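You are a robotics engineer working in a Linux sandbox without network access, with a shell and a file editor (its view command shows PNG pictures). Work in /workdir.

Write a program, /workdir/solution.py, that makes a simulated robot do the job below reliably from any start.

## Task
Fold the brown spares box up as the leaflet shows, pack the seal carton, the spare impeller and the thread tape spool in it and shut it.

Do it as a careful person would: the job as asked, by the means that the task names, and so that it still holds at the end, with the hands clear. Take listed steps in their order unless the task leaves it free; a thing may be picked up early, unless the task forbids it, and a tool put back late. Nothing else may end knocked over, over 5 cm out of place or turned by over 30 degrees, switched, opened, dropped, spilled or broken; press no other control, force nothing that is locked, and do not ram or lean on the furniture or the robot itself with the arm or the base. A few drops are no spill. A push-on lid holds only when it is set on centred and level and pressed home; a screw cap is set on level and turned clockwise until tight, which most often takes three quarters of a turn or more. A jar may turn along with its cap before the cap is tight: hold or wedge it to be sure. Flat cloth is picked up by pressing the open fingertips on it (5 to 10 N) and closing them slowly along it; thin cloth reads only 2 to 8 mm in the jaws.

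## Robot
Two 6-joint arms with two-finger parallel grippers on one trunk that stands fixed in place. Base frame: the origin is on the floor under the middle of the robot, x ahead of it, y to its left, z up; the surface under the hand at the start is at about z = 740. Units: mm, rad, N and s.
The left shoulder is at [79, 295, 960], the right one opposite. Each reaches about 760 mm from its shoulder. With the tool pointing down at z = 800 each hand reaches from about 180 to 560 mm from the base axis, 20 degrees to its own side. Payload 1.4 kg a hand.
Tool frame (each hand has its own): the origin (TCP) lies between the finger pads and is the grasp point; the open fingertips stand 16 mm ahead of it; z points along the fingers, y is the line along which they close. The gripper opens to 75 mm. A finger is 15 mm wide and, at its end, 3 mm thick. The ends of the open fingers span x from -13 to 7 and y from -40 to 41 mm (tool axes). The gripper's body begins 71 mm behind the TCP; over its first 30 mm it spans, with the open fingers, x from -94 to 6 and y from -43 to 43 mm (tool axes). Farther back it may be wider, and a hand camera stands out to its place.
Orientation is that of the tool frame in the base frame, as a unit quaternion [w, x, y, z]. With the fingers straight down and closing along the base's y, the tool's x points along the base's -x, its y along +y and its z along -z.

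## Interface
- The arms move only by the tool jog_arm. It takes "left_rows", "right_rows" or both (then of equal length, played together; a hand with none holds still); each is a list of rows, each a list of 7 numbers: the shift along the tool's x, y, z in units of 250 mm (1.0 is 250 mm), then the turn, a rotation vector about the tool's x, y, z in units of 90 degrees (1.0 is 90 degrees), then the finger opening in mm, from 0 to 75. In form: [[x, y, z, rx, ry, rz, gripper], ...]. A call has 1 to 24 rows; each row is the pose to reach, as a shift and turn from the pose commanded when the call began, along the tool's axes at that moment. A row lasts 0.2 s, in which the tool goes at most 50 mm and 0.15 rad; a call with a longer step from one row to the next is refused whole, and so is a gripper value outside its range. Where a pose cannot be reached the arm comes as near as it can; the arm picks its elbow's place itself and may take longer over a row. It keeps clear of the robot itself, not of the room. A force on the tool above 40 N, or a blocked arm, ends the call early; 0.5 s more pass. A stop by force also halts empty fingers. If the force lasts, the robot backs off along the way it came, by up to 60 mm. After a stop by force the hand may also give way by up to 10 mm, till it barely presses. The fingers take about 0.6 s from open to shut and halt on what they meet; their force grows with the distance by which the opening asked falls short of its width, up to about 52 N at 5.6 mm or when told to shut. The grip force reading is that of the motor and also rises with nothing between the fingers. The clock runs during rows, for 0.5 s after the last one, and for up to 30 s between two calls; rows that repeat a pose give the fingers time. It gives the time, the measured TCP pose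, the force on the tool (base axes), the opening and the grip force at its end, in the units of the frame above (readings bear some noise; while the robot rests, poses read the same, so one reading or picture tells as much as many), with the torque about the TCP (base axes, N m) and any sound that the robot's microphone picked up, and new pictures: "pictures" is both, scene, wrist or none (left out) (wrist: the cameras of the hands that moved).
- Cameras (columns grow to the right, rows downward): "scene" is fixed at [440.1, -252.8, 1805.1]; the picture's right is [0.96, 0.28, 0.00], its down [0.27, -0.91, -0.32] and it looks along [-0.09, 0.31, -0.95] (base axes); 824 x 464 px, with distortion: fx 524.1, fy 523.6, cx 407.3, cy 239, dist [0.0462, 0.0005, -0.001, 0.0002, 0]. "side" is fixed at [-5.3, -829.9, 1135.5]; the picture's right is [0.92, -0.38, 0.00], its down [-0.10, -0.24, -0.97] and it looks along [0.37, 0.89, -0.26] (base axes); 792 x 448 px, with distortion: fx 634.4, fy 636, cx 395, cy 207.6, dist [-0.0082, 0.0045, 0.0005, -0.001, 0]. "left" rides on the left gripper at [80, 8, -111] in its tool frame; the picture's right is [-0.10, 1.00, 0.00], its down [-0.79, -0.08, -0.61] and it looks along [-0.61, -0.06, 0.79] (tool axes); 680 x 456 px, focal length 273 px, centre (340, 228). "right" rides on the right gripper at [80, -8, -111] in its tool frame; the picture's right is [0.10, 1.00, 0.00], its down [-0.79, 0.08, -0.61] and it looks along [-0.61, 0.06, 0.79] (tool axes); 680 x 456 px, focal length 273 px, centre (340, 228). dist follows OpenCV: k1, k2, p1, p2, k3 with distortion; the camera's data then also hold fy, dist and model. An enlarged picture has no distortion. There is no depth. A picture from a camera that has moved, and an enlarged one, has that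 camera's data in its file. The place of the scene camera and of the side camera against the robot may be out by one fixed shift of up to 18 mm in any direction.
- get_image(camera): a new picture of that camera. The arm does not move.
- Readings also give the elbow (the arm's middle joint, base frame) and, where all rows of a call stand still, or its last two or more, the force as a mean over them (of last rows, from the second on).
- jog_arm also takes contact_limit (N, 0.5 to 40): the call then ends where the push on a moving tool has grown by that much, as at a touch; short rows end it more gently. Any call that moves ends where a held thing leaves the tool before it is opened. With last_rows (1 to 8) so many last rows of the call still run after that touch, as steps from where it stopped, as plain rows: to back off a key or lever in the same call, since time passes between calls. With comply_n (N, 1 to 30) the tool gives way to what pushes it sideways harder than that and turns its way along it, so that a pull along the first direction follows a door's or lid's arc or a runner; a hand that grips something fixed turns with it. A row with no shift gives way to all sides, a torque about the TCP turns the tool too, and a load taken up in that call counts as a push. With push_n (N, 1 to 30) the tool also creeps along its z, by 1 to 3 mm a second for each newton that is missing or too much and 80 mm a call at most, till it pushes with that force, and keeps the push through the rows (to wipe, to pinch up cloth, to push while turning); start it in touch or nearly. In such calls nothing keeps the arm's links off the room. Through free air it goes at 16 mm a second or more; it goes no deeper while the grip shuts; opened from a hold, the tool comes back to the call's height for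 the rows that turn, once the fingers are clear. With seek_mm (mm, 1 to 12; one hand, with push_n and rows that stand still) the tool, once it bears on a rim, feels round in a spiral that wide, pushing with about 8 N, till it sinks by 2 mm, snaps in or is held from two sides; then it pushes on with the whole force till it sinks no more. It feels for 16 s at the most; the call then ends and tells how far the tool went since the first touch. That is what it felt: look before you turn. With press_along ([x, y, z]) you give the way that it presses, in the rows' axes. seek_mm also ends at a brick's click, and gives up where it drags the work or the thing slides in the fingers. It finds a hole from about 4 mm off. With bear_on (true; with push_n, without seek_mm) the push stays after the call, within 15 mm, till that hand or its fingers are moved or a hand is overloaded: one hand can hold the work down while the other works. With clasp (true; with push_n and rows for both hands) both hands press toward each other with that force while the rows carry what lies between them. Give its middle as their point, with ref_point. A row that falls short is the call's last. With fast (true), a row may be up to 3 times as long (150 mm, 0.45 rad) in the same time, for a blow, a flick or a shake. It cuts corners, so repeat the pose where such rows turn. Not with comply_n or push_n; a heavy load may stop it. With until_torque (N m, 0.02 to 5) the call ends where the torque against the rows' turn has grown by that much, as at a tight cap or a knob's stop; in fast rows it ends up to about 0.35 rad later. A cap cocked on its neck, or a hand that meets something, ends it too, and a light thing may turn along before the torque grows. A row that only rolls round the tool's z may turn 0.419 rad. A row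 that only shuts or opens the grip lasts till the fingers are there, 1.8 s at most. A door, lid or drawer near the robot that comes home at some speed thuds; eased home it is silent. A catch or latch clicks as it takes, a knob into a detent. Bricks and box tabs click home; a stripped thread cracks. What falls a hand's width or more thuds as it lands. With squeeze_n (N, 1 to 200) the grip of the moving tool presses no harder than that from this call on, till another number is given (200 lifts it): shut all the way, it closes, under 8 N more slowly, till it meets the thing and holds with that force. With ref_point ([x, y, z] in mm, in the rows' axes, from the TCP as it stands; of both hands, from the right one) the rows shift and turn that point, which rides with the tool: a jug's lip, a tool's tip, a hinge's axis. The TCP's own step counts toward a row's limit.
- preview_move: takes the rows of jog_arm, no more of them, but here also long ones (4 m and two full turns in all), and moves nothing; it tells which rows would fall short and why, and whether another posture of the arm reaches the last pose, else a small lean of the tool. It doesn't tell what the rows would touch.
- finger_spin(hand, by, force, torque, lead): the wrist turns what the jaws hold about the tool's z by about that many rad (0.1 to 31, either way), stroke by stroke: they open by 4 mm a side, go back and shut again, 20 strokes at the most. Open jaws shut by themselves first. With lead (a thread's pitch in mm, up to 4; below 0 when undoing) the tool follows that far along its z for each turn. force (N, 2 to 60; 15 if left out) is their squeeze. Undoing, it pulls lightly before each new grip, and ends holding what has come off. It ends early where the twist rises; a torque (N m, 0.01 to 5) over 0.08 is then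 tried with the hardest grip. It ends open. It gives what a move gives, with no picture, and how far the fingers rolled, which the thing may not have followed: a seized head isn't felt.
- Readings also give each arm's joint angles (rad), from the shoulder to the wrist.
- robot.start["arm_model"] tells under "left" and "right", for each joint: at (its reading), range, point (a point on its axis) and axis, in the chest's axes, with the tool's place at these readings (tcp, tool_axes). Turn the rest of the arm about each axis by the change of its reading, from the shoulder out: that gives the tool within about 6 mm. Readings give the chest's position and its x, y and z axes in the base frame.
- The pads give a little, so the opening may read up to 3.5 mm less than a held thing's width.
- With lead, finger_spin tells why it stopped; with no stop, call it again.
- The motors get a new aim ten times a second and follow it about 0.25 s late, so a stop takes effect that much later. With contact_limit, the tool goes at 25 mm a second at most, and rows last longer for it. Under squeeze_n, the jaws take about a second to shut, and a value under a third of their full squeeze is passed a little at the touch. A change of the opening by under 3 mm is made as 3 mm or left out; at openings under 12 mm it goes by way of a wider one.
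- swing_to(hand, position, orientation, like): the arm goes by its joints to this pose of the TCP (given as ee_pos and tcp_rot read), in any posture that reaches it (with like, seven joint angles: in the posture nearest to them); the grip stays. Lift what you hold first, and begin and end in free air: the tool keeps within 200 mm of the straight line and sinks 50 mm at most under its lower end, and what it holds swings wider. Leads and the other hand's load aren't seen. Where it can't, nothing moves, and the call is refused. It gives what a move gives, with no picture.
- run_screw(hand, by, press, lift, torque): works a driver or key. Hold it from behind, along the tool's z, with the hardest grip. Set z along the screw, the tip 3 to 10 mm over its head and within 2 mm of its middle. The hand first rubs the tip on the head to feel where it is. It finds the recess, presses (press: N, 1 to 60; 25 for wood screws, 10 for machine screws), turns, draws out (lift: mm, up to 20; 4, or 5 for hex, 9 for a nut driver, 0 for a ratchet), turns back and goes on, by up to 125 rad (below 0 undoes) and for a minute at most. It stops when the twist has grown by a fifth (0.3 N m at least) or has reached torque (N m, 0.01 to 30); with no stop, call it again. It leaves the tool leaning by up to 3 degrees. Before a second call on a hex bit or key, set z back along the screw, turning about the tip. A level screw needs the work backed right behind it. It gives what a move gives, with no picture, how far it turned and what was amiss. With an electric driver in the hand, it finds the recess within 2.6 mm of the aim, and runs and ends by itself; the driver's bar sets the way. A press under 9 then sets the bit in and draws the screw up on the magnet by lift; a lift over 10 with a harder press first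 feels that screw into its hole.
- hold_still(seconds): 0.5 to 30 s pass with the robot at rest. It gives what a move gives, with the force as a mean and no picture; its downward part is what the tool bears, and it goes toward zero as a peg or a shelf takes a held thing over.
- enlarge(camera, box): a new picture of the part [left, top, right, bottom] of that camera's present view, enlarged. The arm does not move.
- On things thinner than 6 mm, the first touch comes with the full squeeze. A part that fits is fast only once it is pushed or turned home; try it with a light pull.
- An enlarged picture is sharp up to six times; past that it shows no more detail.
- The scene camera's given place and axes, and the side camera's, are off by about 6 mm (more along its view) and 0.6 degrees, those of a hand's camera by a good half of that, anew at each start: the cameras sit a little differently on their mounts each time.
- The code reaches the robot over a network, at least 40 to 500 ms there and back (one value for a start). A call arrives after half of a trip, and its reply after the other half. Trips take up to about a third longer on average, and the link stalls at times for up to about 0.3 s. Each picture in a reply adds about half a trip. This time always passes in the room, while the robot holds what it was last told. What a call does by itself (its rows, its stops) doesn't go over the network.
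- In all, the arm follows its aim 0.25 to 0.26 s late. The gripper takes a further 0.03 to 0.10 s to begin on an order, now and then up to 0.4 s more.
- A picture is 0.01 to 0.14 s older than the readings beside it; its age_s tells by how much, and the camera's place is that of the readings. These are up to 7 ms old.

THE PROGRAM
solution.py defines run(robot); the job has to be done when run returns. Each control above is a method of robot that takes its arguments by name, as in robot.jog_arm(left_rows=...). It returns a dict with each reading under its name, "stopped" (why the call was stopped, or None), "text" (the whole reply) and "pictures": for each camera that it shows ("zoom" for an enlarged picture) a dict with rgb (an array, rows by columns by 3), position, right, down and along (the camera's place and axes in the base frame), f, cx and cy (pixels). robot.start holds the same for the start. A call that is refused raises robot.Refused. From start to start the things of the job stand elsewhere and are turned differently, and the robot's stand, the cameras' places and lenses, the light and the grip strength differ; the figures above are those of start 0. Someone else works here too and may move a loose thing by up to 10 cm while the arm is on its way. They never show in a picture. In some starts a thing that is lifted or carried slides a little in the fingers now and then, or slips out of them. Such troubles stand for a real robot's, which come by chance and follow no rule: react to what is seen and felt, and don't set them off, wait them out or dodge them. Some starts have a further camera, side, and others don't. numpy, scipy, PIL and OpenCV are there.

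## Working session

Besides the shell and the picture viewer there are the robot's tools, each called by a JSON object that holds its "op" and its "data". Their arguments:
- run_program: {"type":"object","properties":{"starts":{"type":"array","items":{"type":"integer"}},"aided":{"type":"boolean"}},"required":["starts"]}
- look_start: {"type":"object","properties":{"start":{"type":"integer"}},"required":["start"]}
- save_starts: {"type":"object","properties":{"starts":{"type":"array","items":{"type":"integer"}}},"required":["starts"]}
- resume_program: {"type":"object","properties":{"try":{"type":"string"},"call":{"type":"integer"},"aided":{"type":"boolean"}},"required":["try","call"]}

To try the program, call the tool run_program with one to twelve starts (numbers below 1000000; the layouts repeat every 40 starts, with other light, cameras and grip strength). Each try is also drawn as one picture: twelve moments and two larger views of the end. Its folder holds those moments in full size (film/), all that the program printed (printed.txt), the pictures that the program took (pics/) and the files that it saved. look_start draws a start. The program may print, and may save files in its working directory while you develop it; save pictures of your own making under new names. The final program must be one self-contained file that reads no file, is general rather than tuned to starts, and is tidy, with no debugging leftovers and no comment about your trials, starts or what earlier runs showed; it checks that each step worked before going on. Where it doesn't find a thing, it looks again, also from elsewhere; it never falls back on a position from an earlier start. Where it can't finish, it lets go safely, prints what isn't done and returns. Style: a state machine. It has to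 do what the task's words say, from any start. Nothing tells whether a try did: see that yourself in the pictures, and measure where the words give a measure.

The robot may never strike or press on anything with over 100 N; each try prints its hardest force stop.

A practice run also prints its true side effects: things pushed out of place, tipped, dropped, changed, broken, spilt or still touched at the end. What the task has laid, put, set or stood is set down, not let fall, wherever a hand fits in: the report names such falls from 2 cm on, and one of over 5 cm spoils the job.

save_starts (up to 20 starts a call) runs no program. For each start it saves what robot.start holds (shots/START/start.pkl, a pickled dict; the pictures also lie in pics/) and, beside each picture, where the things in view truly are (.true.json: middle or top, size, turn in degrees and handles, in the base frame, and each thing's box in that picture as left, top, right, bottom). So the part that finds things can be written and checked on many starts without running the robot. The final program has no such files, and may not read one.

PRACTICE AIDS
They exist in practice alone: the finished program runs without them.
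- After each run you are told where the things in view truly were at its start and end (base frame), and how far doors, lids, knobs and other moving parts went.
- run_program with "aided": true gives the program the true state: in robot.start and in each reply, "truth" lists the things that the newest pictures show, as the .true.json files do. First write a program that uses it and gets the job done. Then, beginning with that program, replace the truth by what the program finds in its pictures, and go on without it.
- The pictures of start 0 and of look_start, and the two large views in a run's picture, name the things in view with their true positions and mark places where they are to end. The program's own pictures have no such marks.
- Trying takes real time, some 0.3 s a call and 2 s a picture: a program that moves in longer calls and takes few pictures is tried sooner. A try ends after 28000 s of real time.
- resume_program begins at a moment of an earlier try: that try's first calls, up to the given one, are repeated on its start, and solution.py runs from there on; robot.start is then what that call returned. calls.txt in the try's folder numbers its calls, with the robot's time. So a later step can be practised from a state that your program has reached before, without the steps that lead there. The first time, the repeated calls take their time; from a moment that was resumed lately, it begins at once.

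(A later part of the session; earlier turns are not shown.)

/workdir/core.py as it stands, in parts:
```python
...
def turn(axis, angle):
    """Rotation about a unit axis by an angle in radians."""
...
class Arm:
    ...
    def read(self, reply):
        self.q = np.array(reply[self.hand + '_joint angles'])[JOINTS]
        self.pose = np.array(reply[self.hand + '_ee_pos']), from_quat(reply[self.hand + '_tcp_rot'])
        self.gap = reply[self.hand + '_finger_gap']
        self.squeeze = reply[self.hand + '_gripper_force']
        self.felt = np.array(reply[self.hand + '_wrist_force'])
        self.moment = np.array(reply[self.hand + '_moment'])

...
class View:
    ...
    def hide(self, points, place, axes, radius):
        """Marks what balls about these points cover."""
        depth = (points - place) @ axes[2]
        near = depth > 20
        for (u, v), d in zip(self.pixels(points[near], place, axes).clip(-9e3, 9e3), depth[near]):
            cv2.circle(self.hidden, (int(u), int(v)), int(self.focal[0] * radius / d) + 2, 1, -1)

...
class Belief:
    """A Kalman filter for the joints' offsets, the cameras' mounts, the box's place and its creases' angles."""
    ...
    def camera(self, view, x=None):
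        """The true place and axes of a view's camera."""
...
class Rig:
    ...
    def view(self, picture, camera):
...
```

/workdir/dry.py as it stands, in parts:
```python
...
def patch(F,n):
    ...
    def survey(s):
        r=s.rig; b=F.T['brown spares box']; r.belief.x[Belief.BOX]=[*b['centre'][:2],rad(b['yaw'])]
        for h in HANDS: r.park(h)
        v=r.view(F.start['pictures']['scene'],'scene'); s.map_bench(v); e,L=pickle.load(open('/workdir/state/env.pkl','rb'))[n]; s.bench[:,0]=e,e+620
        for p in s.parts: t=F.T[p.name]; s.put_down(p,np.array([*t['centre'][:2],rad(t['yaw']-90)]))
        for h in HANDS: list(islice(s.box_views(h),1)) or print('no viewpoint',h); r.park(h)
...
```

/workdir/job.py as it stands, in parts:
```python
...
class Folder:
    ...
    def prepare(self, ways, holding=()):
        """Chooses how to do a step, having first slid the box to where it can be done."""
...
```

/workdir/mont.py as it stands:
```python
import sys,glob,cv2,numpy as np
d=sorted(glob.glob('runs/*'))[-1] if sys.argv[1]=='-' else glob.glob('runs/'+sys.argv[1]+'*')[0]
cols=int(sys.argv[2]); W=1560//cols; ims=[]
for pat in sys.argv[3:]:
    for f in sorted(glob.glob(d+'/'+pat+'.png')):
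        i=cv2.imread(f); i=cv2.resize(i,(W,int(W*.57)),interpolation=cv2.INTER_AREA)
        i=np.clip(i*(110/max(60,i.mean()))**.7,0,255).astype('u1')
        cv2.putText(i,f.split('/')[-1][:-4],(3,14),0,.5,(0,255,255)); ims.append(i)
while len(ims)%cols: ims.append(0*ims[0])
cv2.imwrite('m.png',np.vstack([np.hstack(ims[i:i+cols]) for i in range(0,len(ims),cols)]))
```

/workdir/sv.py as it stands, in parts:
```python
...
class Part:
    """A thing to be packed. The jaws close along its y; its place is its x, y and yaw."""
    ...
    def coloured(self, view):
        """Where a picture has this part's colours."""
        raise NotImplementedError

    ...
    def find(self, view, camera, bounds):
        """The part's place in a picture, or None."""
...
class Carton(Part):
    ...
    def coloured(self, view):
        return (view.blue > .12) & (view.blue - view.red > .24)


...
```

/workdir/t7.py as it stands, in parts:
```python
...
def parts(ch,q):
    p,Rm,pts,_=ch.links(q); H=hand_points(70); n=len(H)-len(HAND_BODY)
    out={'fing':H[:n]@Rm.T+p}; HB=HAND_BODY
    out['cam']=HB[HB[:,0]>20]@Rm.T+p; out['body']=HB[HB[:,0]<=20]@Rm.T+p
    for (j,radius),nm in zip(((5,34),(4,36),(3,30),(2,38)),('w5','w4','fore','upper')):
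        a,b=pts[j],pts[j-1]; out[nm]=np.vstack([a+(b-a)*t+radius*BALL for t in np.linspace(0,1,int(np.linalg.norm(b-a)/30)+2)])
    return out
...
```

```bash
cd /workdir
cut -c1-200 runs/079_start10/printed.txt | head -120
```

```text
== FRONT_WALL call 386 t=737 box (361,46,9)
plan right ('F', 1, 10, 0) ('lid', 150, 180, 0)
  (look001 right 0.90)
 seen {'F': '44+-1.2', 'I': '28+-2.3'} fit 1.00 {'F': 44.4, 'T': 1.4, 'I': 27.9} [369, 42] 10.0
 deep [ 0.8 -1.3 -1.3] {'T': 12.0, 'I': 17.8} [369, 42] 10.0 [   0.8 -107.6   40.5] F[-0.2  0.   4.1] g3.0/52.0 hold 11.1
 top 36.77 50.85 [ 0.5 -5.3 -3.3] {'F': 33.7, 'T': 39.7} [369, 42] 10.0 [   0.5 -115.9   33.2] F[-0.7  0.9  3.2] g2.8/51.8 hold 11.2
 top 29.5 75.06 [ 0.7 -4.9 -3.1] {'F': 26.4, 'T': 64.5} [369, 42] 10.0 [   0.7 -119.    27.4] F[-1.1  0.4  3.8] g2.8/52.2 hold 10.8
 top 22.0 100.0 [0.7 1.5 5.5] {'F': 29.3, 'T': 76.4} [369, 42] 10.0 [   0.7 -115.5   29.5] F[-1.2  0.4  8.5] g2.8/52.1 hold 12.2
 top {'F': 26.5, 'T': 83.6, 'I': 14.0} [369, 42] 10.0 [   0.2 -117.    26.7] F[-1.6  0.7  7.6] g2.6/51.9 hold 11.0
 seen {'F': '35+-1.2', 'T': '48+-5.3', 'I': '20+-4.6'} fit 1.00 {'F': 34.7, 'T': 47.9, 'I': 20.8} [369, 42] 10.0
SAVE 427
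 up [-0.4  1.8  2.6] {'RF': 89.6, 'B': 2.8, 'F': 90.0, 'LF': 89.6} [369, 42] 10.0 tilt 3 745.0 [ -0.4 -37.5  75.8] F[-1.7 -2.3  0.2] g75.0/0.7 hold 10.8
 roll [ 48.  -40.   50.    3.    0.5] [-0.4  2.7  2.6] {'F': 89.0} [369, 42] 10.0 tilt 3 745.0 [ -0.4 -46.1  67.8] F[ 0.8 -1.1  1.1] g49.8/0.4 hold 11.6
 roll [ 47. -20.  48.   2.   2.] [ 0.3  2.1 -2.4] {'B': 0.3, 'F': 90.1, 'T': 57.7, 'I': 32.4} [369, 42] 10.0 [  0.3 -43.8  53.9] F[-1.2 -1.7  0.1] g49.6/0.7 hold 10.6
 roll [43.  0. 46.  1.  3.] [-0.1  2.1 -1.6] {'R': 88.4, 'T': 72.3, 'I': 41.4} [369, 42] 10.0 [ -0.1 -43.9  42.5] F[-0.7 -1.   2.4] g46.8/0.2 hold 10.8
 roll [29.   0.  40.   0.   3.5] [ 0.7  1.3 -2.3] {'T': 86.4, 'I': 48.1, 'L': 89.1} [369, 42] 10.0 [  0.7 -47.7  27.8] F[0.2 0.5 2.7] g39.6/0.8 hold 10.8
 roll [15.  0. 36.  0.  3.] [-0.5  0.5  0. ] {'R': 89.8, 'T': 95.0, 'I': 51.9} [369, 42] 10.0 [ -0.5 -50.5  16.1] F[0.1 1.2 3.1] g35.0/0.8 hold 11.6
SAVE 452
 clamp {'B': 2.3, 'T': 74.0, 'I': 97.5} [369, 43] 10.0 tilt 2 744.0 [  0.3 -59.4  19.6] F[0.5 0.2 1.7] g14.6/14.4 hold 11.0
 drag 16 {'B': -0.0, 'I': 98.5} [369, 43] 10.0 [  2.2 -59.9  17.1] F[ 0.8  0.9 15.7] g14.4/14.1 hold 12.1
 drag 22 {} [369, 43] 10.0 [  3.  -58.9  18.7] F[-1.5 -0.  21.4] g14.4/12.6 hold 10.3
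 drag 26 {'T': 73.0, 'I': 99.5} [369, 43] 10.0 [  1.3 -58.9  15.8] F[-0.5  1.3 23.6] g14.4/13.9 hold 10.5
 drag 29 {} [369, 43] 10.0 [  0.9 -58.9   6.6] F[ 0.4  2.1 21.9] g15.6/13.5 hold 12.6
 drag 32 {'I': 100.8} [369, 43] 10.0 [  1.1 -58.3   5.9] F[ 0.7  0.5 25.9] g15.2/11.7 hold 11.0
 seen {'F': '87+-1.1', 'T': '81+-8.0', 'I': '98+-8.0'} fit 0.99 {'T': 69.6, 'I': 108.5} [369, 43] 10.0
  settle [0.6 1.3 0.3] -> [-0.7  0.1 -1.9] 6 calls; trim [ 1.4 -3.6 -0.1 -0.   1.   0. ]
 seen {'F': '88+-1.0', 'T': '81+-3.0', 'I': '98+-3.0'} fit 1.00 {'I': 107.3} [369, 43] 10.0
== FRONT_WALL call 490 t=869 box (362,45,9)
plan right ('F', 1, 10, 0) ('lid', 150, 180, 0)
  settle [0.6 1.4 1.3] -> [1.8 1.7 0.3] 6 calls; trim [  0.2   1.8  -0.1 -12.8   1.4   0. ]
 seen {'F': '88+-1.0', 'T': '81+-3.0', 'I': '98+-3.0'} fit 0.94 {'B': -1.2, 'I': 106.0} [369, 42] 10.0
== FRONT_WALL call 513 t=908 box (362,45,9)
plan right ('F', 1, 10, 0) ('lid', 150, 180, 0)
  (look014 right 0.00)
 seen {'F': '52+-1.3', 'T': '60+-5.4', 'I': '56+-5.8'} fit 0.97 {'B': -0.0, 'F': 51.6, 'T': 53.8, 'I': 63.9, 'LF': 88.0} [369, 43] 10.0
== FRONT_WALL call 536 t=947 box (361,46,10)
plan right ('F', 1, 10, 0) ('lid', 150, 180, 0)
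 up [0.3 0.3 1.5] {'B': 1.4, 'F': 90.4, 'T': 52.3, 'I': 62.4, 'LF': 90.0} [369, 43] 10.0 tilt 1 743.0 [  0.3 -39.   74.7] F[-2.1 -3.9  1.3] g75.0/0.9 hold 9.8
 roll [ 48.  -40.   50.    3.    0.5] [0.3 2.3 1.7] {} [369, 44] 10.0 tilt 1 743.0 [  0.3 -46.5  66.8] F[-0.5 -1.2  2.1] g50.2/0.2 hold 9.9
 roll [ 47. -20.  48.   2.   2.] [ 0.1 -1.8 -1.9] {'B': -0.0, 'F': 86.7, 'L': 87.8} [369, 44] 10.0 [  0.1 -47.8  54.3] F[-1.3 -2.3  0.2] g47.4/0.5 hold 8.6
 roll [43.  0. 46.  1.  3.] [-1.2 -2.7 -2.9] {'R': 88.4, 'F': 83.9, 'T': 57.9, 'I': 66.7, 'LF': 89.0} [369, 44] 10.0 [ -1.2 -48.7  41.2] F[-2.1 -3.2  1.2] g47.2/0.2 hold 9.7
 roll [29.   0.  40.   0.   3.5] [-1.8 -2.  -5.5] {'F': 86.6, 'T': 63.2, 'I': 78.6} [369, 44] 10.0 [ -1.8 -51.   24.5] F[-0.3  0.   1.4] g41.4/0.0 hold 9.7
 roll [15.  0. 36.  0.  3.] [-1.6 -0.8 -5. ] {'F': 87.5, 'T': 67.5, 'I': 83.5, 'L': 88.7} [369, 44] 10.0 [ -1.6 -51.8  11.1] F[0.3 0.9 1.9] g35.6/0.3 hold 9.6
SAVE 565
  # 566 stopped in row 12 (right hand): the held thing left the tool; the commanded pose is now the measured one
 clamp {'F': 89.9, 'T': 73.1, 'I': 107.0} [369, 44] 10.0 [ -0.9 -63.6  14.1] F[-0.   0.5 -0.5] g8.8/19.2 hold 10.9
 drag 16 {} [369, 44] 10.0 [ -0.3 -62.1  15.8] F[ 0.6  1.9 13.8] g8.8/19.5 hold 11.3
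 drag 22 {'T': 75.0, 'I': 105.3} [369, 44] 10.0 [  0.9 -61.3  17. ] F[ 0.   2.  19.3] g8.8/19.3 hold 11.0
 drag 26 {'T': 80.1, 'I': 100.3} [369, 44] 10.0 [  0.2 -61.3  16. ] F[-0.1  0.2 22.6] g9.0/19.6 hold 10.6
  # 581 heard: click, click
 drag 29 {} [369, 44] 10.0 [ -0.5 -62.3  15.8] F[-1.5  1.7 26.1] g9.0/19.7 hold 11.2
 seen {'F': '88+-0.8', 'T': '81+-1.1', 'I': '98+-1.1'} fit 0.97 {} [369, 44] 10.0
== FRONT_WALL call 589 t=1010 box (362,45,10)
== WINGS call 589 t=1010 box (362,45,10)
plan left ('flap', -1, 0, 0, 124) None
pinched -2.5 3 [44.8, 43.8, 43.6, 43.2] {'flap': 49.7} [369, 41] 10.0
 seen {'flap': '23+-1.7'} fit 0.99 {'flap': 20.7} [370, 39] 10.0
 held 14.58 {'RB': 87.1, 'flap': 123.1} [370, 34] 10.0 [  2.1 222.1  30.2] F[-1.3  0.   7. ] g2.4/12.7
 seen {'flap': '75+-0.7'} fit 1.00 {'flap': 72.6} [371, 41] 10.0
== WINGS call 636 t=1107 box (362,44,10)
slide left ('L', 1, 0) [360.  40.] 19.79
 seen {} fit 0.99 {} [365, 38] 20.0
plan left ('RW', -1, 0, 0, 149) None
pinched -2.5 4 [42.8, 42.8, 42.8, 41.8] {'RW': 49.9} [364, 35] 21.0
 seen {'RW': '24+-1.4'} fit 0.94 {'RW': 22.6} [363, 34] 21.0
  (look026 left 0.85)
 held 14.8 {'RW': 152.2, 'I': 99.3} [363, 35] 20.0 [ 53.7 197.2  20.2] F[-0.1 -0.7  6.4] g2.4/19.3
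 seen {'RW': '92+-0.8'} fit 1.00 {'RW': 90.0} [365, 35] 21.0
== WINGS call 687 t=1204 box (357,39,20)
slide left ('R', 1, 0) [500. -20.] 110.23
 seen {} fit 0.99 {'R': 89.6} [507, -19] 111.0
plan right ('LW', 1, 0, 0, 149) None
pinched -2.5 3 [44.8, 43.6, 43.6, 43.2] {'LW': 49.0} [508, -16] 110.0
 seen {'LW': '21+-1.5'} fit 0.99 {'LW': 20.8} [507, -14] 109.0
  settle [-1.5 -0.9 -0.2] -> [ 2.1  1.5 -0.4] 6 calls; trim [-1.5  3.9  0.1 -7.6 -5.3  0. ]
 held 13.04 {'LB': 84.3, 'LW': 148.5} [507, -9] 109.0 [-45.6 195.5  18.4] F[0.4 0.9 7.4] g2.0/52.1
 seen {'LW': '90+-0.8'} fit 0.99 {'LW': 88.7} [509, -19] 109.0
== WINGS call 741 t=1313 box (501,-21,108)
== BACK_WALL call 741 t=1313 box (501,-21,108)
slide left ('R', 1, 15) [380. 140.] 388.28
 seen {} fit 0.99 {} [388, 138] 30.0
plan left ('RW', 1, 35) ('wall', -45, -1, 18)
  (look037 left 0.77)
 lifted {'B': 50.8, 'RW': 91.1, 'I': 100.5, 'lid': 8.6, 'LB': 86.3, 'LF': 90.0} [389, 137] 30.0 tilt 1 743.0 [ 81.3 114.4 127.7] F[-0.1  2.  -2. ] g2.0/52.0 hold 6.3
 seen {'B': '22+-1.2', 'lid': '-1+-1.6'} fit 0.95 {'lid': -0.2} [389, 137] 30.0
== BACK_WALL call 773 t=1385 box (381,137,30)
slide left ('L', 1, 0) [420. 140.] 369.96
 seen {} fit 0.96 {'B': 21.0} [426, 140] 11.0
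plan left ('shut', -1, 25, 0) ('wall', -45, -1, 36)
 lid [ 88   0 -35  75] [-0.8 -0.4  1.2] {'B': 82.0, 'lid': 7.9, 'LB': 89.0} [427, 140] 11.0 tilt 1 742.0 [ -0.8  43.5 173.2] F[-1.2  1.5 -1.1] g75.0/0.0 hold 4.8
 lid [ 90  12 -40  75] [-1.3  0.1  0.4] {'B': 90.4, 'lid': 10.0, 'LB': 90.0} [427, 140] 11.0 [ -1.3  21.8 173.3] F[0.7 2.2 1.2] g75.0/0.1 hold 6.0
 lid [ 88   0 -35  75] [-2.2 -1.9 -0.4] {'B': 84.5, 'lid': 5.7} [427, 140] 11.0 [ -2.2  42.  171.5] F[-0.9  0.7 -0.1] g75.0/0.1 hold 5.2
 lid (44, 0, -35, 75) [-1.3 -3.7  2.5] {'B': 44.1, 'lid': 0.7, 'LB': 85.7} [427, 140] 11.0 [ -1.3 145.  125. ] F[0.2 0.1 0.8] g75.0/0.0 hold 5.1
 seen {'B': '43+-2.7', 'lid': '3+-3.9'} fit 0.95 {'T': 79.0} [427, 140] 11.0
== BACK_WALL call 812 t=1453 box (421,141,10)
== PACK call 812 t=1453 box (421,141,10)
plan right ('spare impeller', 225, 24, array([-5. , 14.1]), np.float64(8.0)) None
 picked spare impeller [ 464.4 -251.6] 90 24 true [470.0, -253.0, 751.0] yaw -74.0 tilt 0 inbox [ -20.8 -396.7   11. ] {'RB': 88.1} [427, 140] 11.0 [ -26.5 -394.6    5.3] F[ 1.1 -0.2  1.6] g50.8/17.7
 put [-5.  14.1  0. ] {} [427, 140] 11.0 [-4.6 14.8 11.7] F[0.1 1.1 0.8] g50.8/17.2
 packed [-7.2 15.  -0.2]
== PACK call 840 t=1496 box (420,142,10)
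plan right ('seal carton', 180, 24, array([-52.3,   2. ]), np.float64(3.0)) None
 picked seal carton [ 251.1 -262.3] 180 24 true [255.0, -259.0, 752.0] yaw 22.0 tilt 0 inbox [-233.5 -365.2   12. ] {} [427, 140] 11.0 [-234.8 -369.1    9.1] F[-0.6  0.3 -0.2] g54.4/20.0
  settle [-1.7  0.8  0.5] -> [ 1.3  2.2 -0. ] 6 calls; trim [  2.4  -7.7   4.3 -12.5   1.4   0. ]
 put [-52.3   2.    0. ] {} [427, 140] 11.0 [-51.8   5.7  10.6] F[ 0.5 -0.5  0.9] g54.4/20.3
 packed None
== PACK call 869 t=1541 box (419,142,10)
slide left ('L', 1, 0) [380. 120.] 10.35
 seen {} fit 0.96 {} [390, 116] 11.0
plan right ('thread tape spool', 195, 24, array([49. ,  1.4]), np.float64(3.3)) None
 picked thread tape spool [ 610.3 -203.4] 180 24 true [620.0, -202.0, 749.0] yaw -129.0 tilt 0 inbox [ 173.6 -358.9    9. ] {} [390, 116] 11.0 [ 164.2 -357.1    6.5] F[-1.6 -0.3  1. ] g52.4/19.0
 put [49.   1.4  0. ] {} [390, 116] 11.0 [52.4  1.8 13.6] F[-0.3  0.6  2. ] g52.2/19.2
 packed None
== PACK call 909 t=1606 box (382,117,11)
While packing the parts: the thread tape spool is not where it was.
== RECOVER call 914 t=1628 box (382,117,11)
  (look050 left 0.89)
== PACK call 928 t=1668 box (385,117,11)
== SHUT call 931 t=1676 box (385,117,11)
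slide left ('L', 1, 0) [360. 120.] 360.8
```

```bash
cd /workdir; sed -n 120,128p runs/079_start10/printed.txt | cut -c1-200; ls runs/079_start10/pics | tail -90 | tr '\n' ' '; ls runs/079_start10/*.pkl | tr '\n' ' '
```

```text
slide left ('L', 1, 0) [360. 120.] 360.8
 seen {} fit 0.95 {} [365, 120] 1.0
plan left ('shut', -1, 25, -25) ('wall', 0, -1, 0)
 lid [ 88   0 -35  75] [-1.6 -1.5  0.6] {'B': 86.0, 'I': 101.4, 'lid': 4.6} [365, 122] 1.0 [-26.6  42.3 172.5] F[ 0.   0.6 -0.7] g74.8/0.8 hold 7.4
 lid [ 90  12 -40  75] [-1.8  0.7 -1.2] {'B': 90.4, 'lid': 11.0} [365, 122] 1.0 [-26.8  22.5 171.7] F[0.  0.5 0.8] g74.8/0.6 hold 8.6
 lid [ 90  12 -40  56] [-0.8 -0.  -1. ] {} [365, 122] 1.0 [-25.8  29.  165.7] F[-0.2  0.9  1.9] g56.0/0.5 hold 6.5
 lid [ 90  12 -31  46] [-0.2 -2.7  1.3] {'lid': 13.5, 'flap': 83.9} [365, 122] 1.0 [-25.2  27.7 162.1] F[-1.6  1.1  0.5] g45.6/0.4 hold 7.4
 lid [ 90  12 -20  32] [ 2.  -7.4  6.1] {'lid': 15.9, 'flap': 99.7} [365, 122] 1.0 [-23.   27.3 160.8] F[-0.9  1.2  1.7] g32.2/0.2 hold 6.5
 lid [90 40  9 32] [ 3.9 -7.1  2.7] {'I': 100.5, 'lid': 43.0, 'LB': 90.0, 'flap': 101.2} [367, 124] 3.0 [-21.1 -14.7 130.7] F[-1.2  1.1  0.8] g32.2/0.6
862_left.json 862_left.png 863_scene.json 863_scene.png 864_side.json 864_side.png 865_scene.json 865_scene.png 869_right.json 869_right.png 873_scene.json 873_scene.png 874_side.json 874_side.png 878_right.json 878_right.png 887_scene.json 887_scene.png 888_side.json 888_side.png 892_right.json 892_right.png 893_scene.json 893_scene.png 897_right.json 897_right.png 902_scene.json 902_scene.png 903_side.json 903_side.png 907_right.json 907_right.png 916_scene.json 916_scene.png 917_side.json 917_side.png 921_right.json 921_right.png 924_scene.json 924_scene.png 925_scene.json 925_scene.png 928_left.json 928_left.png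 932_left.json 932_left.png 933_scene.json 933_scene.png 934_side.json 934_side.png 935_scene.json 935_scene.png 939_right.json 939_right.png 945_scene.json 945_scene.png 946_side.json 946_side.png 949_right.json 949_right.png 956_scene.json 956_scene.png 957_side.json 957_side.png 961_right.json 961_right.png 966_left.json 966_left.png 972_scene.json 972_scene.png 975_left.json 975_left.png 980_right.json 980_right.png 983_scene.json 983_scene.png 984_scene.json 984_scene.png 987_left.json 987_left.png 991_left.json 991_left.png 992_scene.json 992_scene.png 993_side.json 993_side.png 994_scene.json 994_scene.png 999_right.json 999_right.png runs/079_start10/look001.pkl runs/079_start10/look014X.pkl runs/079_start10/look026.pkl runs/079_start10/look037.pkl runs/079_start10/look050.pkl runs/079_start10/look056X.pkl runs/079_start10/look057X.pkl runs/079_start10/s386.pkl runs/079_start10/s427.pkl runs/079_start10/s452.pkl runs/079_start10/s490.pkl runs/079_start10/s513.pkl runs/079_start10/s536.pkl runs/079_start10/s565.pkl runs/079_start10/s589.pkl runs/079_start10/s636.pkl runs/079_start10/s687.pkl runs/079_start10/s741.pkl runs/079_start10/s773.pkl runs/079_start10/s812.pkl runs/079_start10/s840.pkl runs/079_start10/s869.pkl runs/079_start10/s909.pkl runs/079_start10/s914.pkl runs/079_start10/s928.pkl runs/079_start10/s931.pkl runs/079_start10/s986.pkl runs/079_start10/s997.pkl 
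```

View /workdir/runs/079_start10/film.png

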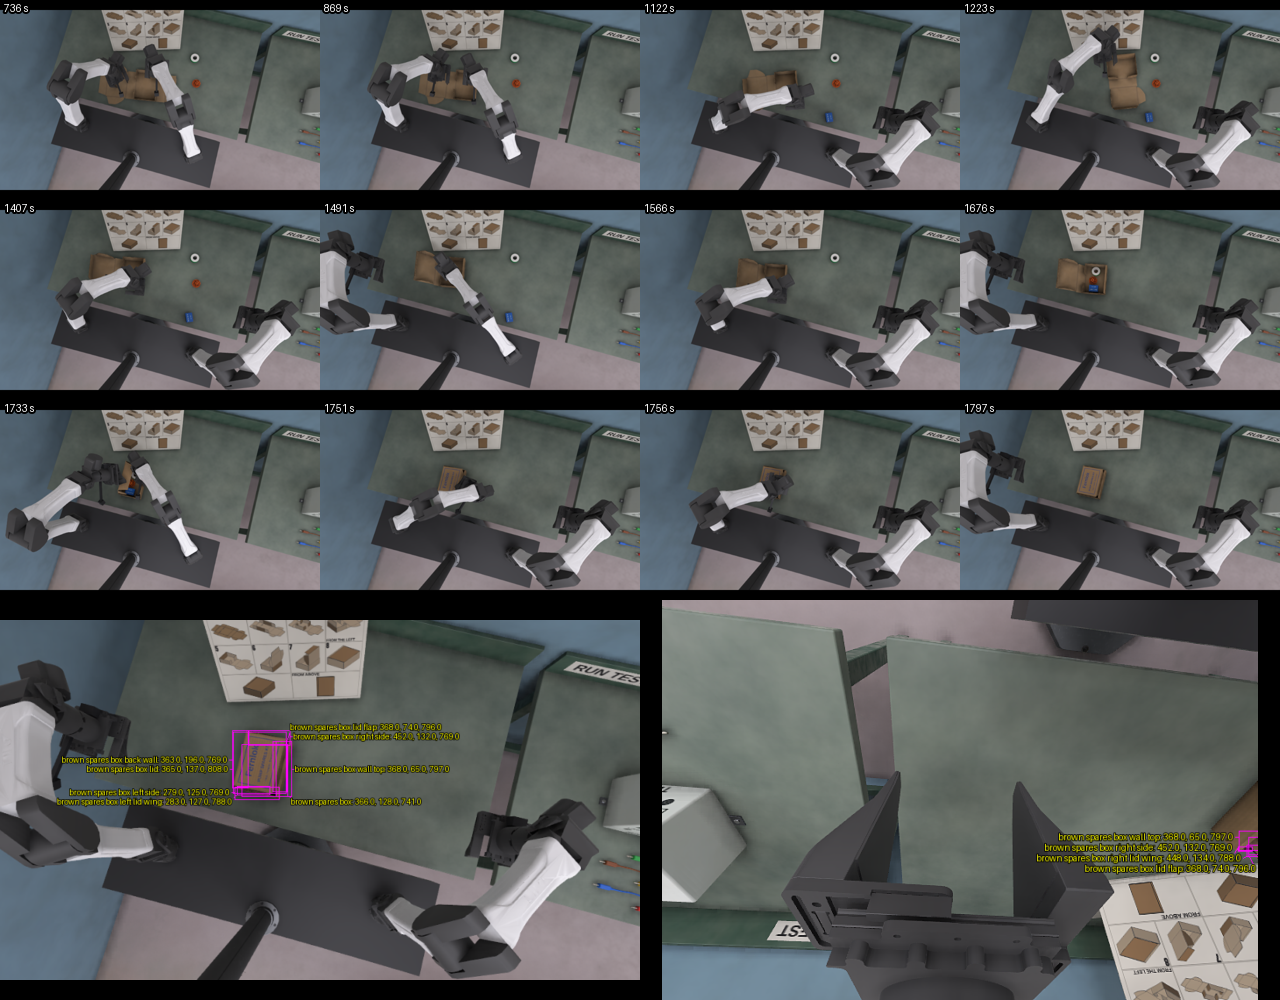

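```bash
cd /workdir; python mont.py 079 3 'pics/878_right' 'pics/907_right' 'pics/921_right' 'pics/939_right' 'pics/928_left' 'pics/932_left' 'pics/961_right' 'pics/966_left' 'pics/980_right'; grep -h "picked\|put" runs/079_start10/printed.txt | wc -l; tail -c 1500 runs/079_start10/calls.txt | head -5
```

```text
6
image
933 1683.0 s jog_arm
934 1686.2 s jog_arm
935 1686.2 s get_image
936 1689.2 s jog_arm
```

View /workdir/m.png

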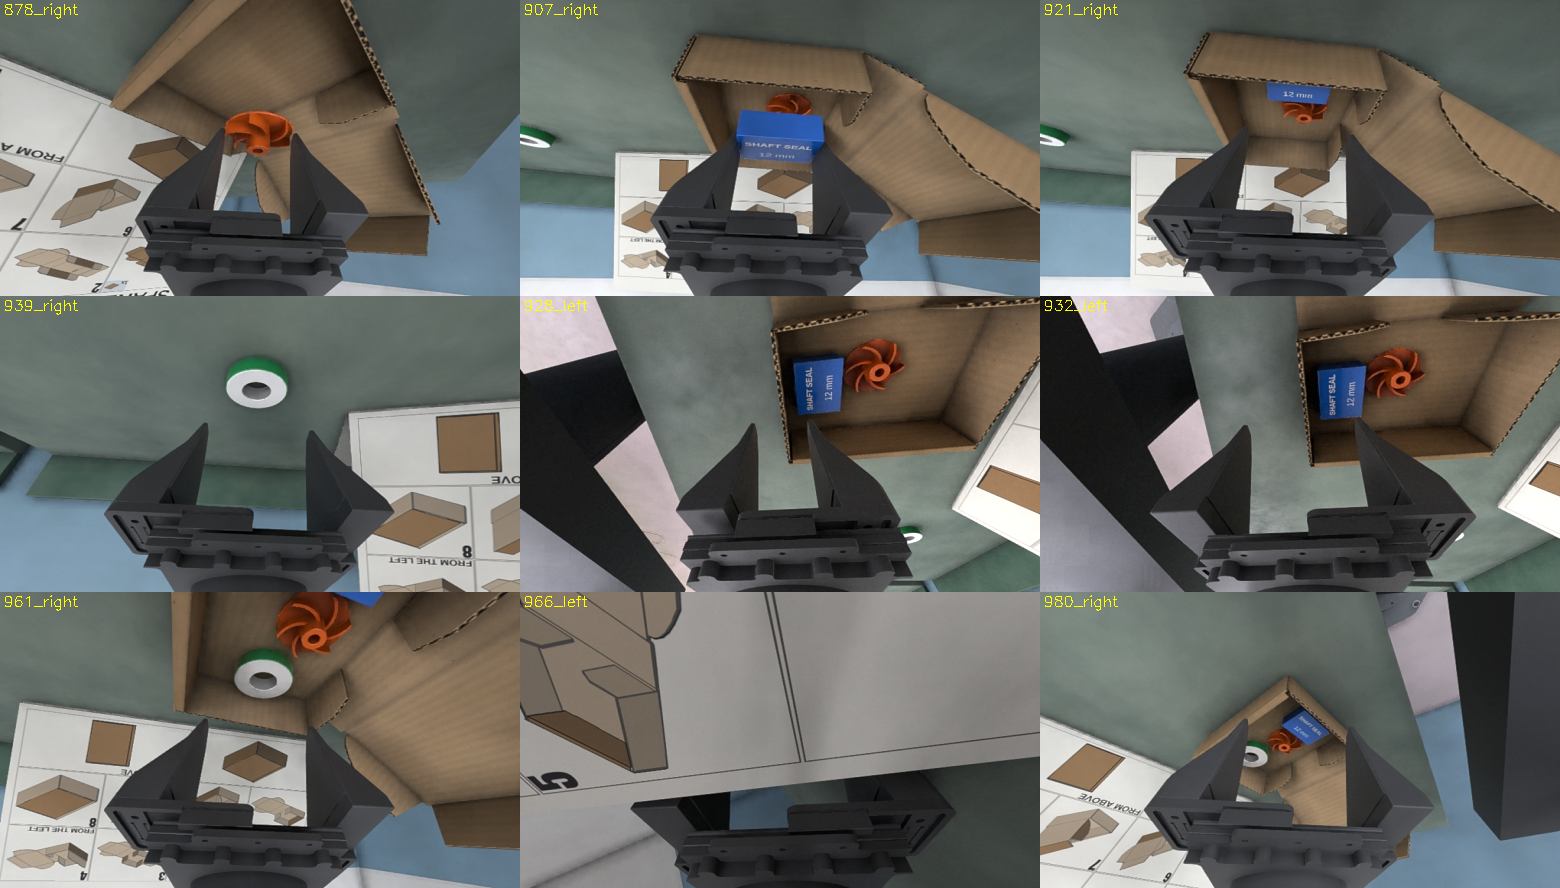

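```bash
cd /workdir; cat > t10.py <<'E'
from jd import *
import json
def load(fn):
    j=json.load(open(fn+'.json')); j=j.get('camera',j); return j
print(open('runs/079_start10/pics/961_right.json').read()[:900])
for n in (909,914,928,931):
    J,_,_=pickle.load(open(f'runs/079_start10/s{n}.pkl','rb'))
    print(n,[(p.name[:6],p.place,p.spot) for p in J.scout.parts], J.belief.x[Belief.BOX])
print(J.rig.obstacles['leaflet'][[0,23,-24,-1]])
E
python t10.py; ls runs/079_start10 | head -40; ls runs/079_start10/pics | grep true | head -3
```

```text
{"position": [325.8, 73.4, 906.2], "right": [-0.4646, 0.8854, -0.0137], "down": [0.3867, 0.2168, 0.8963], "along": [0.7966, 0.4111, -0.4432], "f": 273.4, "cx": 340.0, "cy": 228.0, "age_s": 0.03}
909 [('spare ', array([375.2, 132.4,   0. ]), array([-3.7, 16.4, -0.2])), ('seal c', array([367.6, 139.2,   0.2]), array([-51.2,   6.9,   0. ])), ('thread', array([687.9, 346.5,   0. ]), None)] [381.8 117.    0.2]
914 [('spare ', array([375.2, 132.4,   0. ]), array([-3.7, 16.4, -0.2])), ('seal c', array([367.6, 139.2,   0.2]), array([-51.2,   6.9,   0. ])), ('thread', None, None)] [381.8 117.    0.2]
928 [('spare ', array([375.2, 132.4,   0. ]), array([-3.7, 16.4, -0.2])), ('seal c', array([367.6, 139.2,   0.2]), array([-51.2,   6.9,   0. ])), ('thread', None, None)] [384.7 117.4   0.2]
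931 [('spare ', array([375.2, 132.4,   0. ]), array([-3.7, 16.4, -0.2])), ('seal c', array([367.6, 139.2,   0.2]), array([-51.2,   6.9,   0. ])), ('thread', array([435. , 129.7,   0. ]), array([51.7,  2.6, -0.2]))] [384.7 117.4   0.2]
[[ 530.6  297.8  740. ]
 [ 716.   347.6 1005. ]
 [ 639.4 -107.8  740. ]
 [ 824.9  -58.  1005. ]]
calls.txt
film
film.png
look001.pkl
look014X.pkl
look026.pkl
look037.pkl
look050.pkl
look056X.pkl
look057X.pkl
pics
printed.txt
s386.pkl
s427.pkl
s452.pkl
s490.pkl
s513.pkl
s536.pkl
s565.pkl
s589.pkl
s636.pkl
s687.pkl
s741.pkl
s773.pkl
s812.pkl
s840.pkl
s869.pkl
s909.pkl
s914.pkl
s928.pkl
s931.pkl
s986.pkl
s997.pkl
solution.py
```

```bash
cd /workdir; cat > t10.py <<'E'
from jd import *
import json
for n in (931,986):
    J,_,ex=pickle.load(open(f'runs/079_start10/s{n}.pkl','rb')); th=ex[1]; b=th['brown spares box']
    for k in('seal carton','spare impeller','thread tape spool'):
        print(n,k,turn(Z,rad(b['yaw'])).T@(np.array(th[k]['centre'])-b['centre']),th[k]['yaw']-b['yaw'],th[k]['tilt'],th[k]['size'])
    print(ex[0])
J,_,ex=pickle.load(open(f'runs/079_start10/s909.pkl','rb'))
def pic(fn):
    j=json.load(open(fn+'.json')); j['rgb']=cv2.imread(fn+'.png')[...,::-1].copy(); return j
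v=J.rig.view(pic('runs/079_start10/pics/961_right'),'right'); cam=J.belief.camera(v)
v.hide(J.rig.obstacles['leaflet'][::3],*cam,12)
p=J.scout.parts[2]; of=Part.fit
def fit(s,*a): r=of(s,*a); print(r); return r
Part.fit=fit
print(p.find(v,cam,J.scout.bench))
im=v.rgb[...,::-1].copy(); m=p.coloured(v); im2=im.copy(); im2[m]=(0,0,255); im2[v.hidden>0]//=2
cv2.imwrite('m.png',np.hstack([im,im2]))
E
python t10.py
```

```text
931 seal carton [-54.8   6.6  14. ] 91.0 0 [55.0, 40.0, 24.0]
931 spare impeller [-3.  15.9 13. ] 61.0 0 [52.0, 52.0, 22.0]
931 thread tape spool [55.1  0.5 11. ] -115.0 1 [54.0, 54.0, 18.0]
{'R': 89.5, 'RB': 88.1, 'RF': 89.6, 'B': 43.4, 'F': 89.6, 'T': 79.0, 'RW': 90.9, 'I': 100.1, 'lid': 0.6, 'L': 89.0, 'LB': 85.7, 'LF': 89.6, 'LW': 88.5, 'flap': 72.0}
986 seal carton [-53.8   5.9  14. ] 91.0 0 [55.0, 40.0, 24.0]
986 spare impeller [-1.5 15.1 13. ] 61.0 0 [52.0, 52.0, 22.0]
986 thread tape spool [57. -2. 13.] -115.0 6 [54.0, 54.0, 18.0]
{'R': 89.5, 'RB': 88.0, 'RF': 89.6, 'B': 87.4, 'F': 89.6, 'T': 78.8, 'RW': 87.9, 'I': 100.3, 'lid': 82.9, 'L': 88.9, 'LB': 89.4, 'LF': 89.6, 'LW': 88.5, 'flap': 94.1}
(np.float32(0.70176655), array([430.3, 131.1,   0. ]))
(0, array([646.9, -89.2,   0. ]))
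(np.float32(0.0), array([606.8,  51.9,   0. ]))
(np.float32(0.67294025), array([597.3, 170. ,   0. ]))
(0, array([753.2,  37.1,   0. ]))
(np.float32(0.0), array([724.8, 172.2,   0. ]))
(np.float32(0.8994375), array([689.9, 349. ,   0. ]))
[689.9 349.    0. ]
```

View /workdir/m.png

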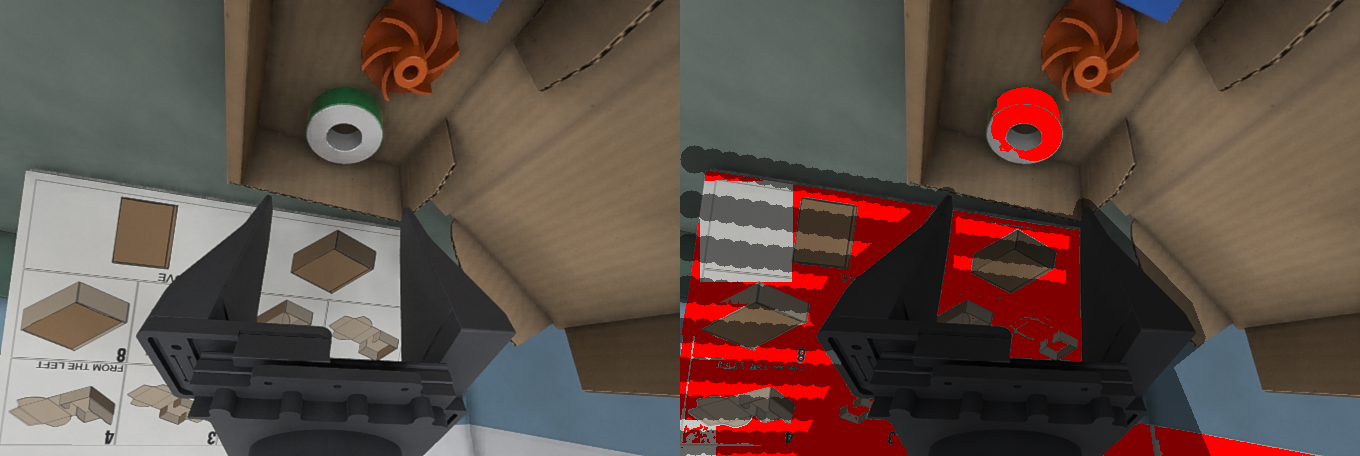

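```bash
cd /workdir
cut -c1-190 runs/070_start10/printed.txt | head -24; cat relook.py; python relook.py runs/079_start10/look056X.pkl runs/079_start10/look057X.pkl runs/079_start10/look037.pkl runs/079_start10/look014X.pkl
```

```text
 lid [ 90  12 -20  32] [ 2.9 -7.4  4.2] {'B': 89.3, 'lid': 9.4, 'flap': 113.8} [386, 65] -3.0 [-22.1  27.3 158.8] F[-0.6  1.   1.3] g30.0/2.0
 lid [90 40  9 32] [  5.3 -11.9   4.6] {'B': 90.4, 'lid': 37.9, 'flap': 114.7} [386, 63] -2.0 [-19.7 -19.5 132.5] F[-2.   1.3  3.3] g30.6/2.2
 lid [89 74 40 32] [ 1.4 -4.6  1. ] {'lid': 73.6, 'flap': 111.5} [382, 78] -2.0 [-23.6 -38.4  77.6] F[-0.   1.7  0.9] g30.6/2.5
 lid [90 74 25 44] [0.  1.6 0. ] {'B': 86.4, 'lid': 77.8, 'flap': 95.0} [382, 79] -2.0 [-25.  -40.9  76.4] F[ 2.2 -1.7  1. ] g44.0/0.2
 lid [90 76  5 58] [-1.1  3.5 -0.8] {'lid': 79.0} [382, 79] -2.0 [-26.1 -47.9  79.4] F[ 1.4 -0.3  1.1] g58.4/0.7
 lid [90 93  0 60] [-0.6  2.4  0.6] {'B': 89.4, 'lid': 92.8, 'flap': 87.3} [382, 79] -2.0 [-25.6 -52.9  56.5] F[ 0.2 -0.9  2.6] g58.4/0.4
 pressed {'lid': 94.0, 'flap': 86.0} [382, 79] -2.0 [-25.3 -53.7  55.9] F[ 0.2 -0.2  8.6] g58.2/0.1
 off {'B': 87.8} [382, 79] -2.0 [-25.2 -52.7  66.3] F[-0.7  0.7 -1.4] g58.2/0.1
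 off {} [382, 79] -2.0 [-24.7 -53.1 142.9] F[-0.3 -0.4 -0.7] g58.2/0.0
end {} [382, 79] -2.0
import sys,glob; from dev import *
ims=[]
for fn in sys.argv[1:]:
    B,v,f=load_look(fn); x=B.x.copy(); g=B.see_box(v); print(fn[-12:],round(f,2),round(g,2),hasattr(v,'fit') and (len(v.fit[2]),round(v.fit[2].mean(),2)),(B.x-x)[42:45]*[1,1,57.3],{k:round(a) for k,a in B.angles().items() if abs(a)>1}); ims.append(cv2.resize(draw(v),(680,456)))
ims=ims[:6]; ims+=[0*ims[0]]*(len(ims)%2); cv2.imwrite('m.png',np.vstack([np.hstack(ims[i:i+2]) for i in range(0,len(ims),2)]))
look056X.pkl 0 0 (233, np.float64(0.39)) [0. 0. 0.] {'R': 90, 'L': 90, 'RB': 90, 'RF': 90, 'LB': 97, 'LF': 90, 'F': 89, 'T': 77, 'I': 99, 'B': 42, 'flap': 72, 'RW': 92, 'LW': 92}
look057X.pkl 0 0 (99, np.float64(0.16)) [0. 0. 0.] {'R': 90, 'L': 90, 'RB': 90, 'RF': 90, 'LB': 97, 'LF': 90, 'F': 89, 'T': 77, 'I': 99, 'B': 42, 'flap': 72, 'RW': 92, 'LW': 92}
/look037.pkl 0.77 0.77 (179, np.float64(0.77)) [-1.2  0.5  0.3] {'R': 90, 'L': 89, 'RB': 86, 'RF': 90, 'LB': 98, 'LF': 90, 'F': 89, 'T': 80, 'I': 99, 'flap': 73, 'RW': 91, 'LW': 90}
look014X.pkl 0 0 (74, np.float64(0.57)) [0. 0. 0.] {'R': 89, 'L': 87, 'RB': 88, 'RF': 86, 'LB': 92, 'LF': 88, 'F': 90, 'T': 81, 'I': 98, 'B': 1, 'lid': -1, 'flap': -3}
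```

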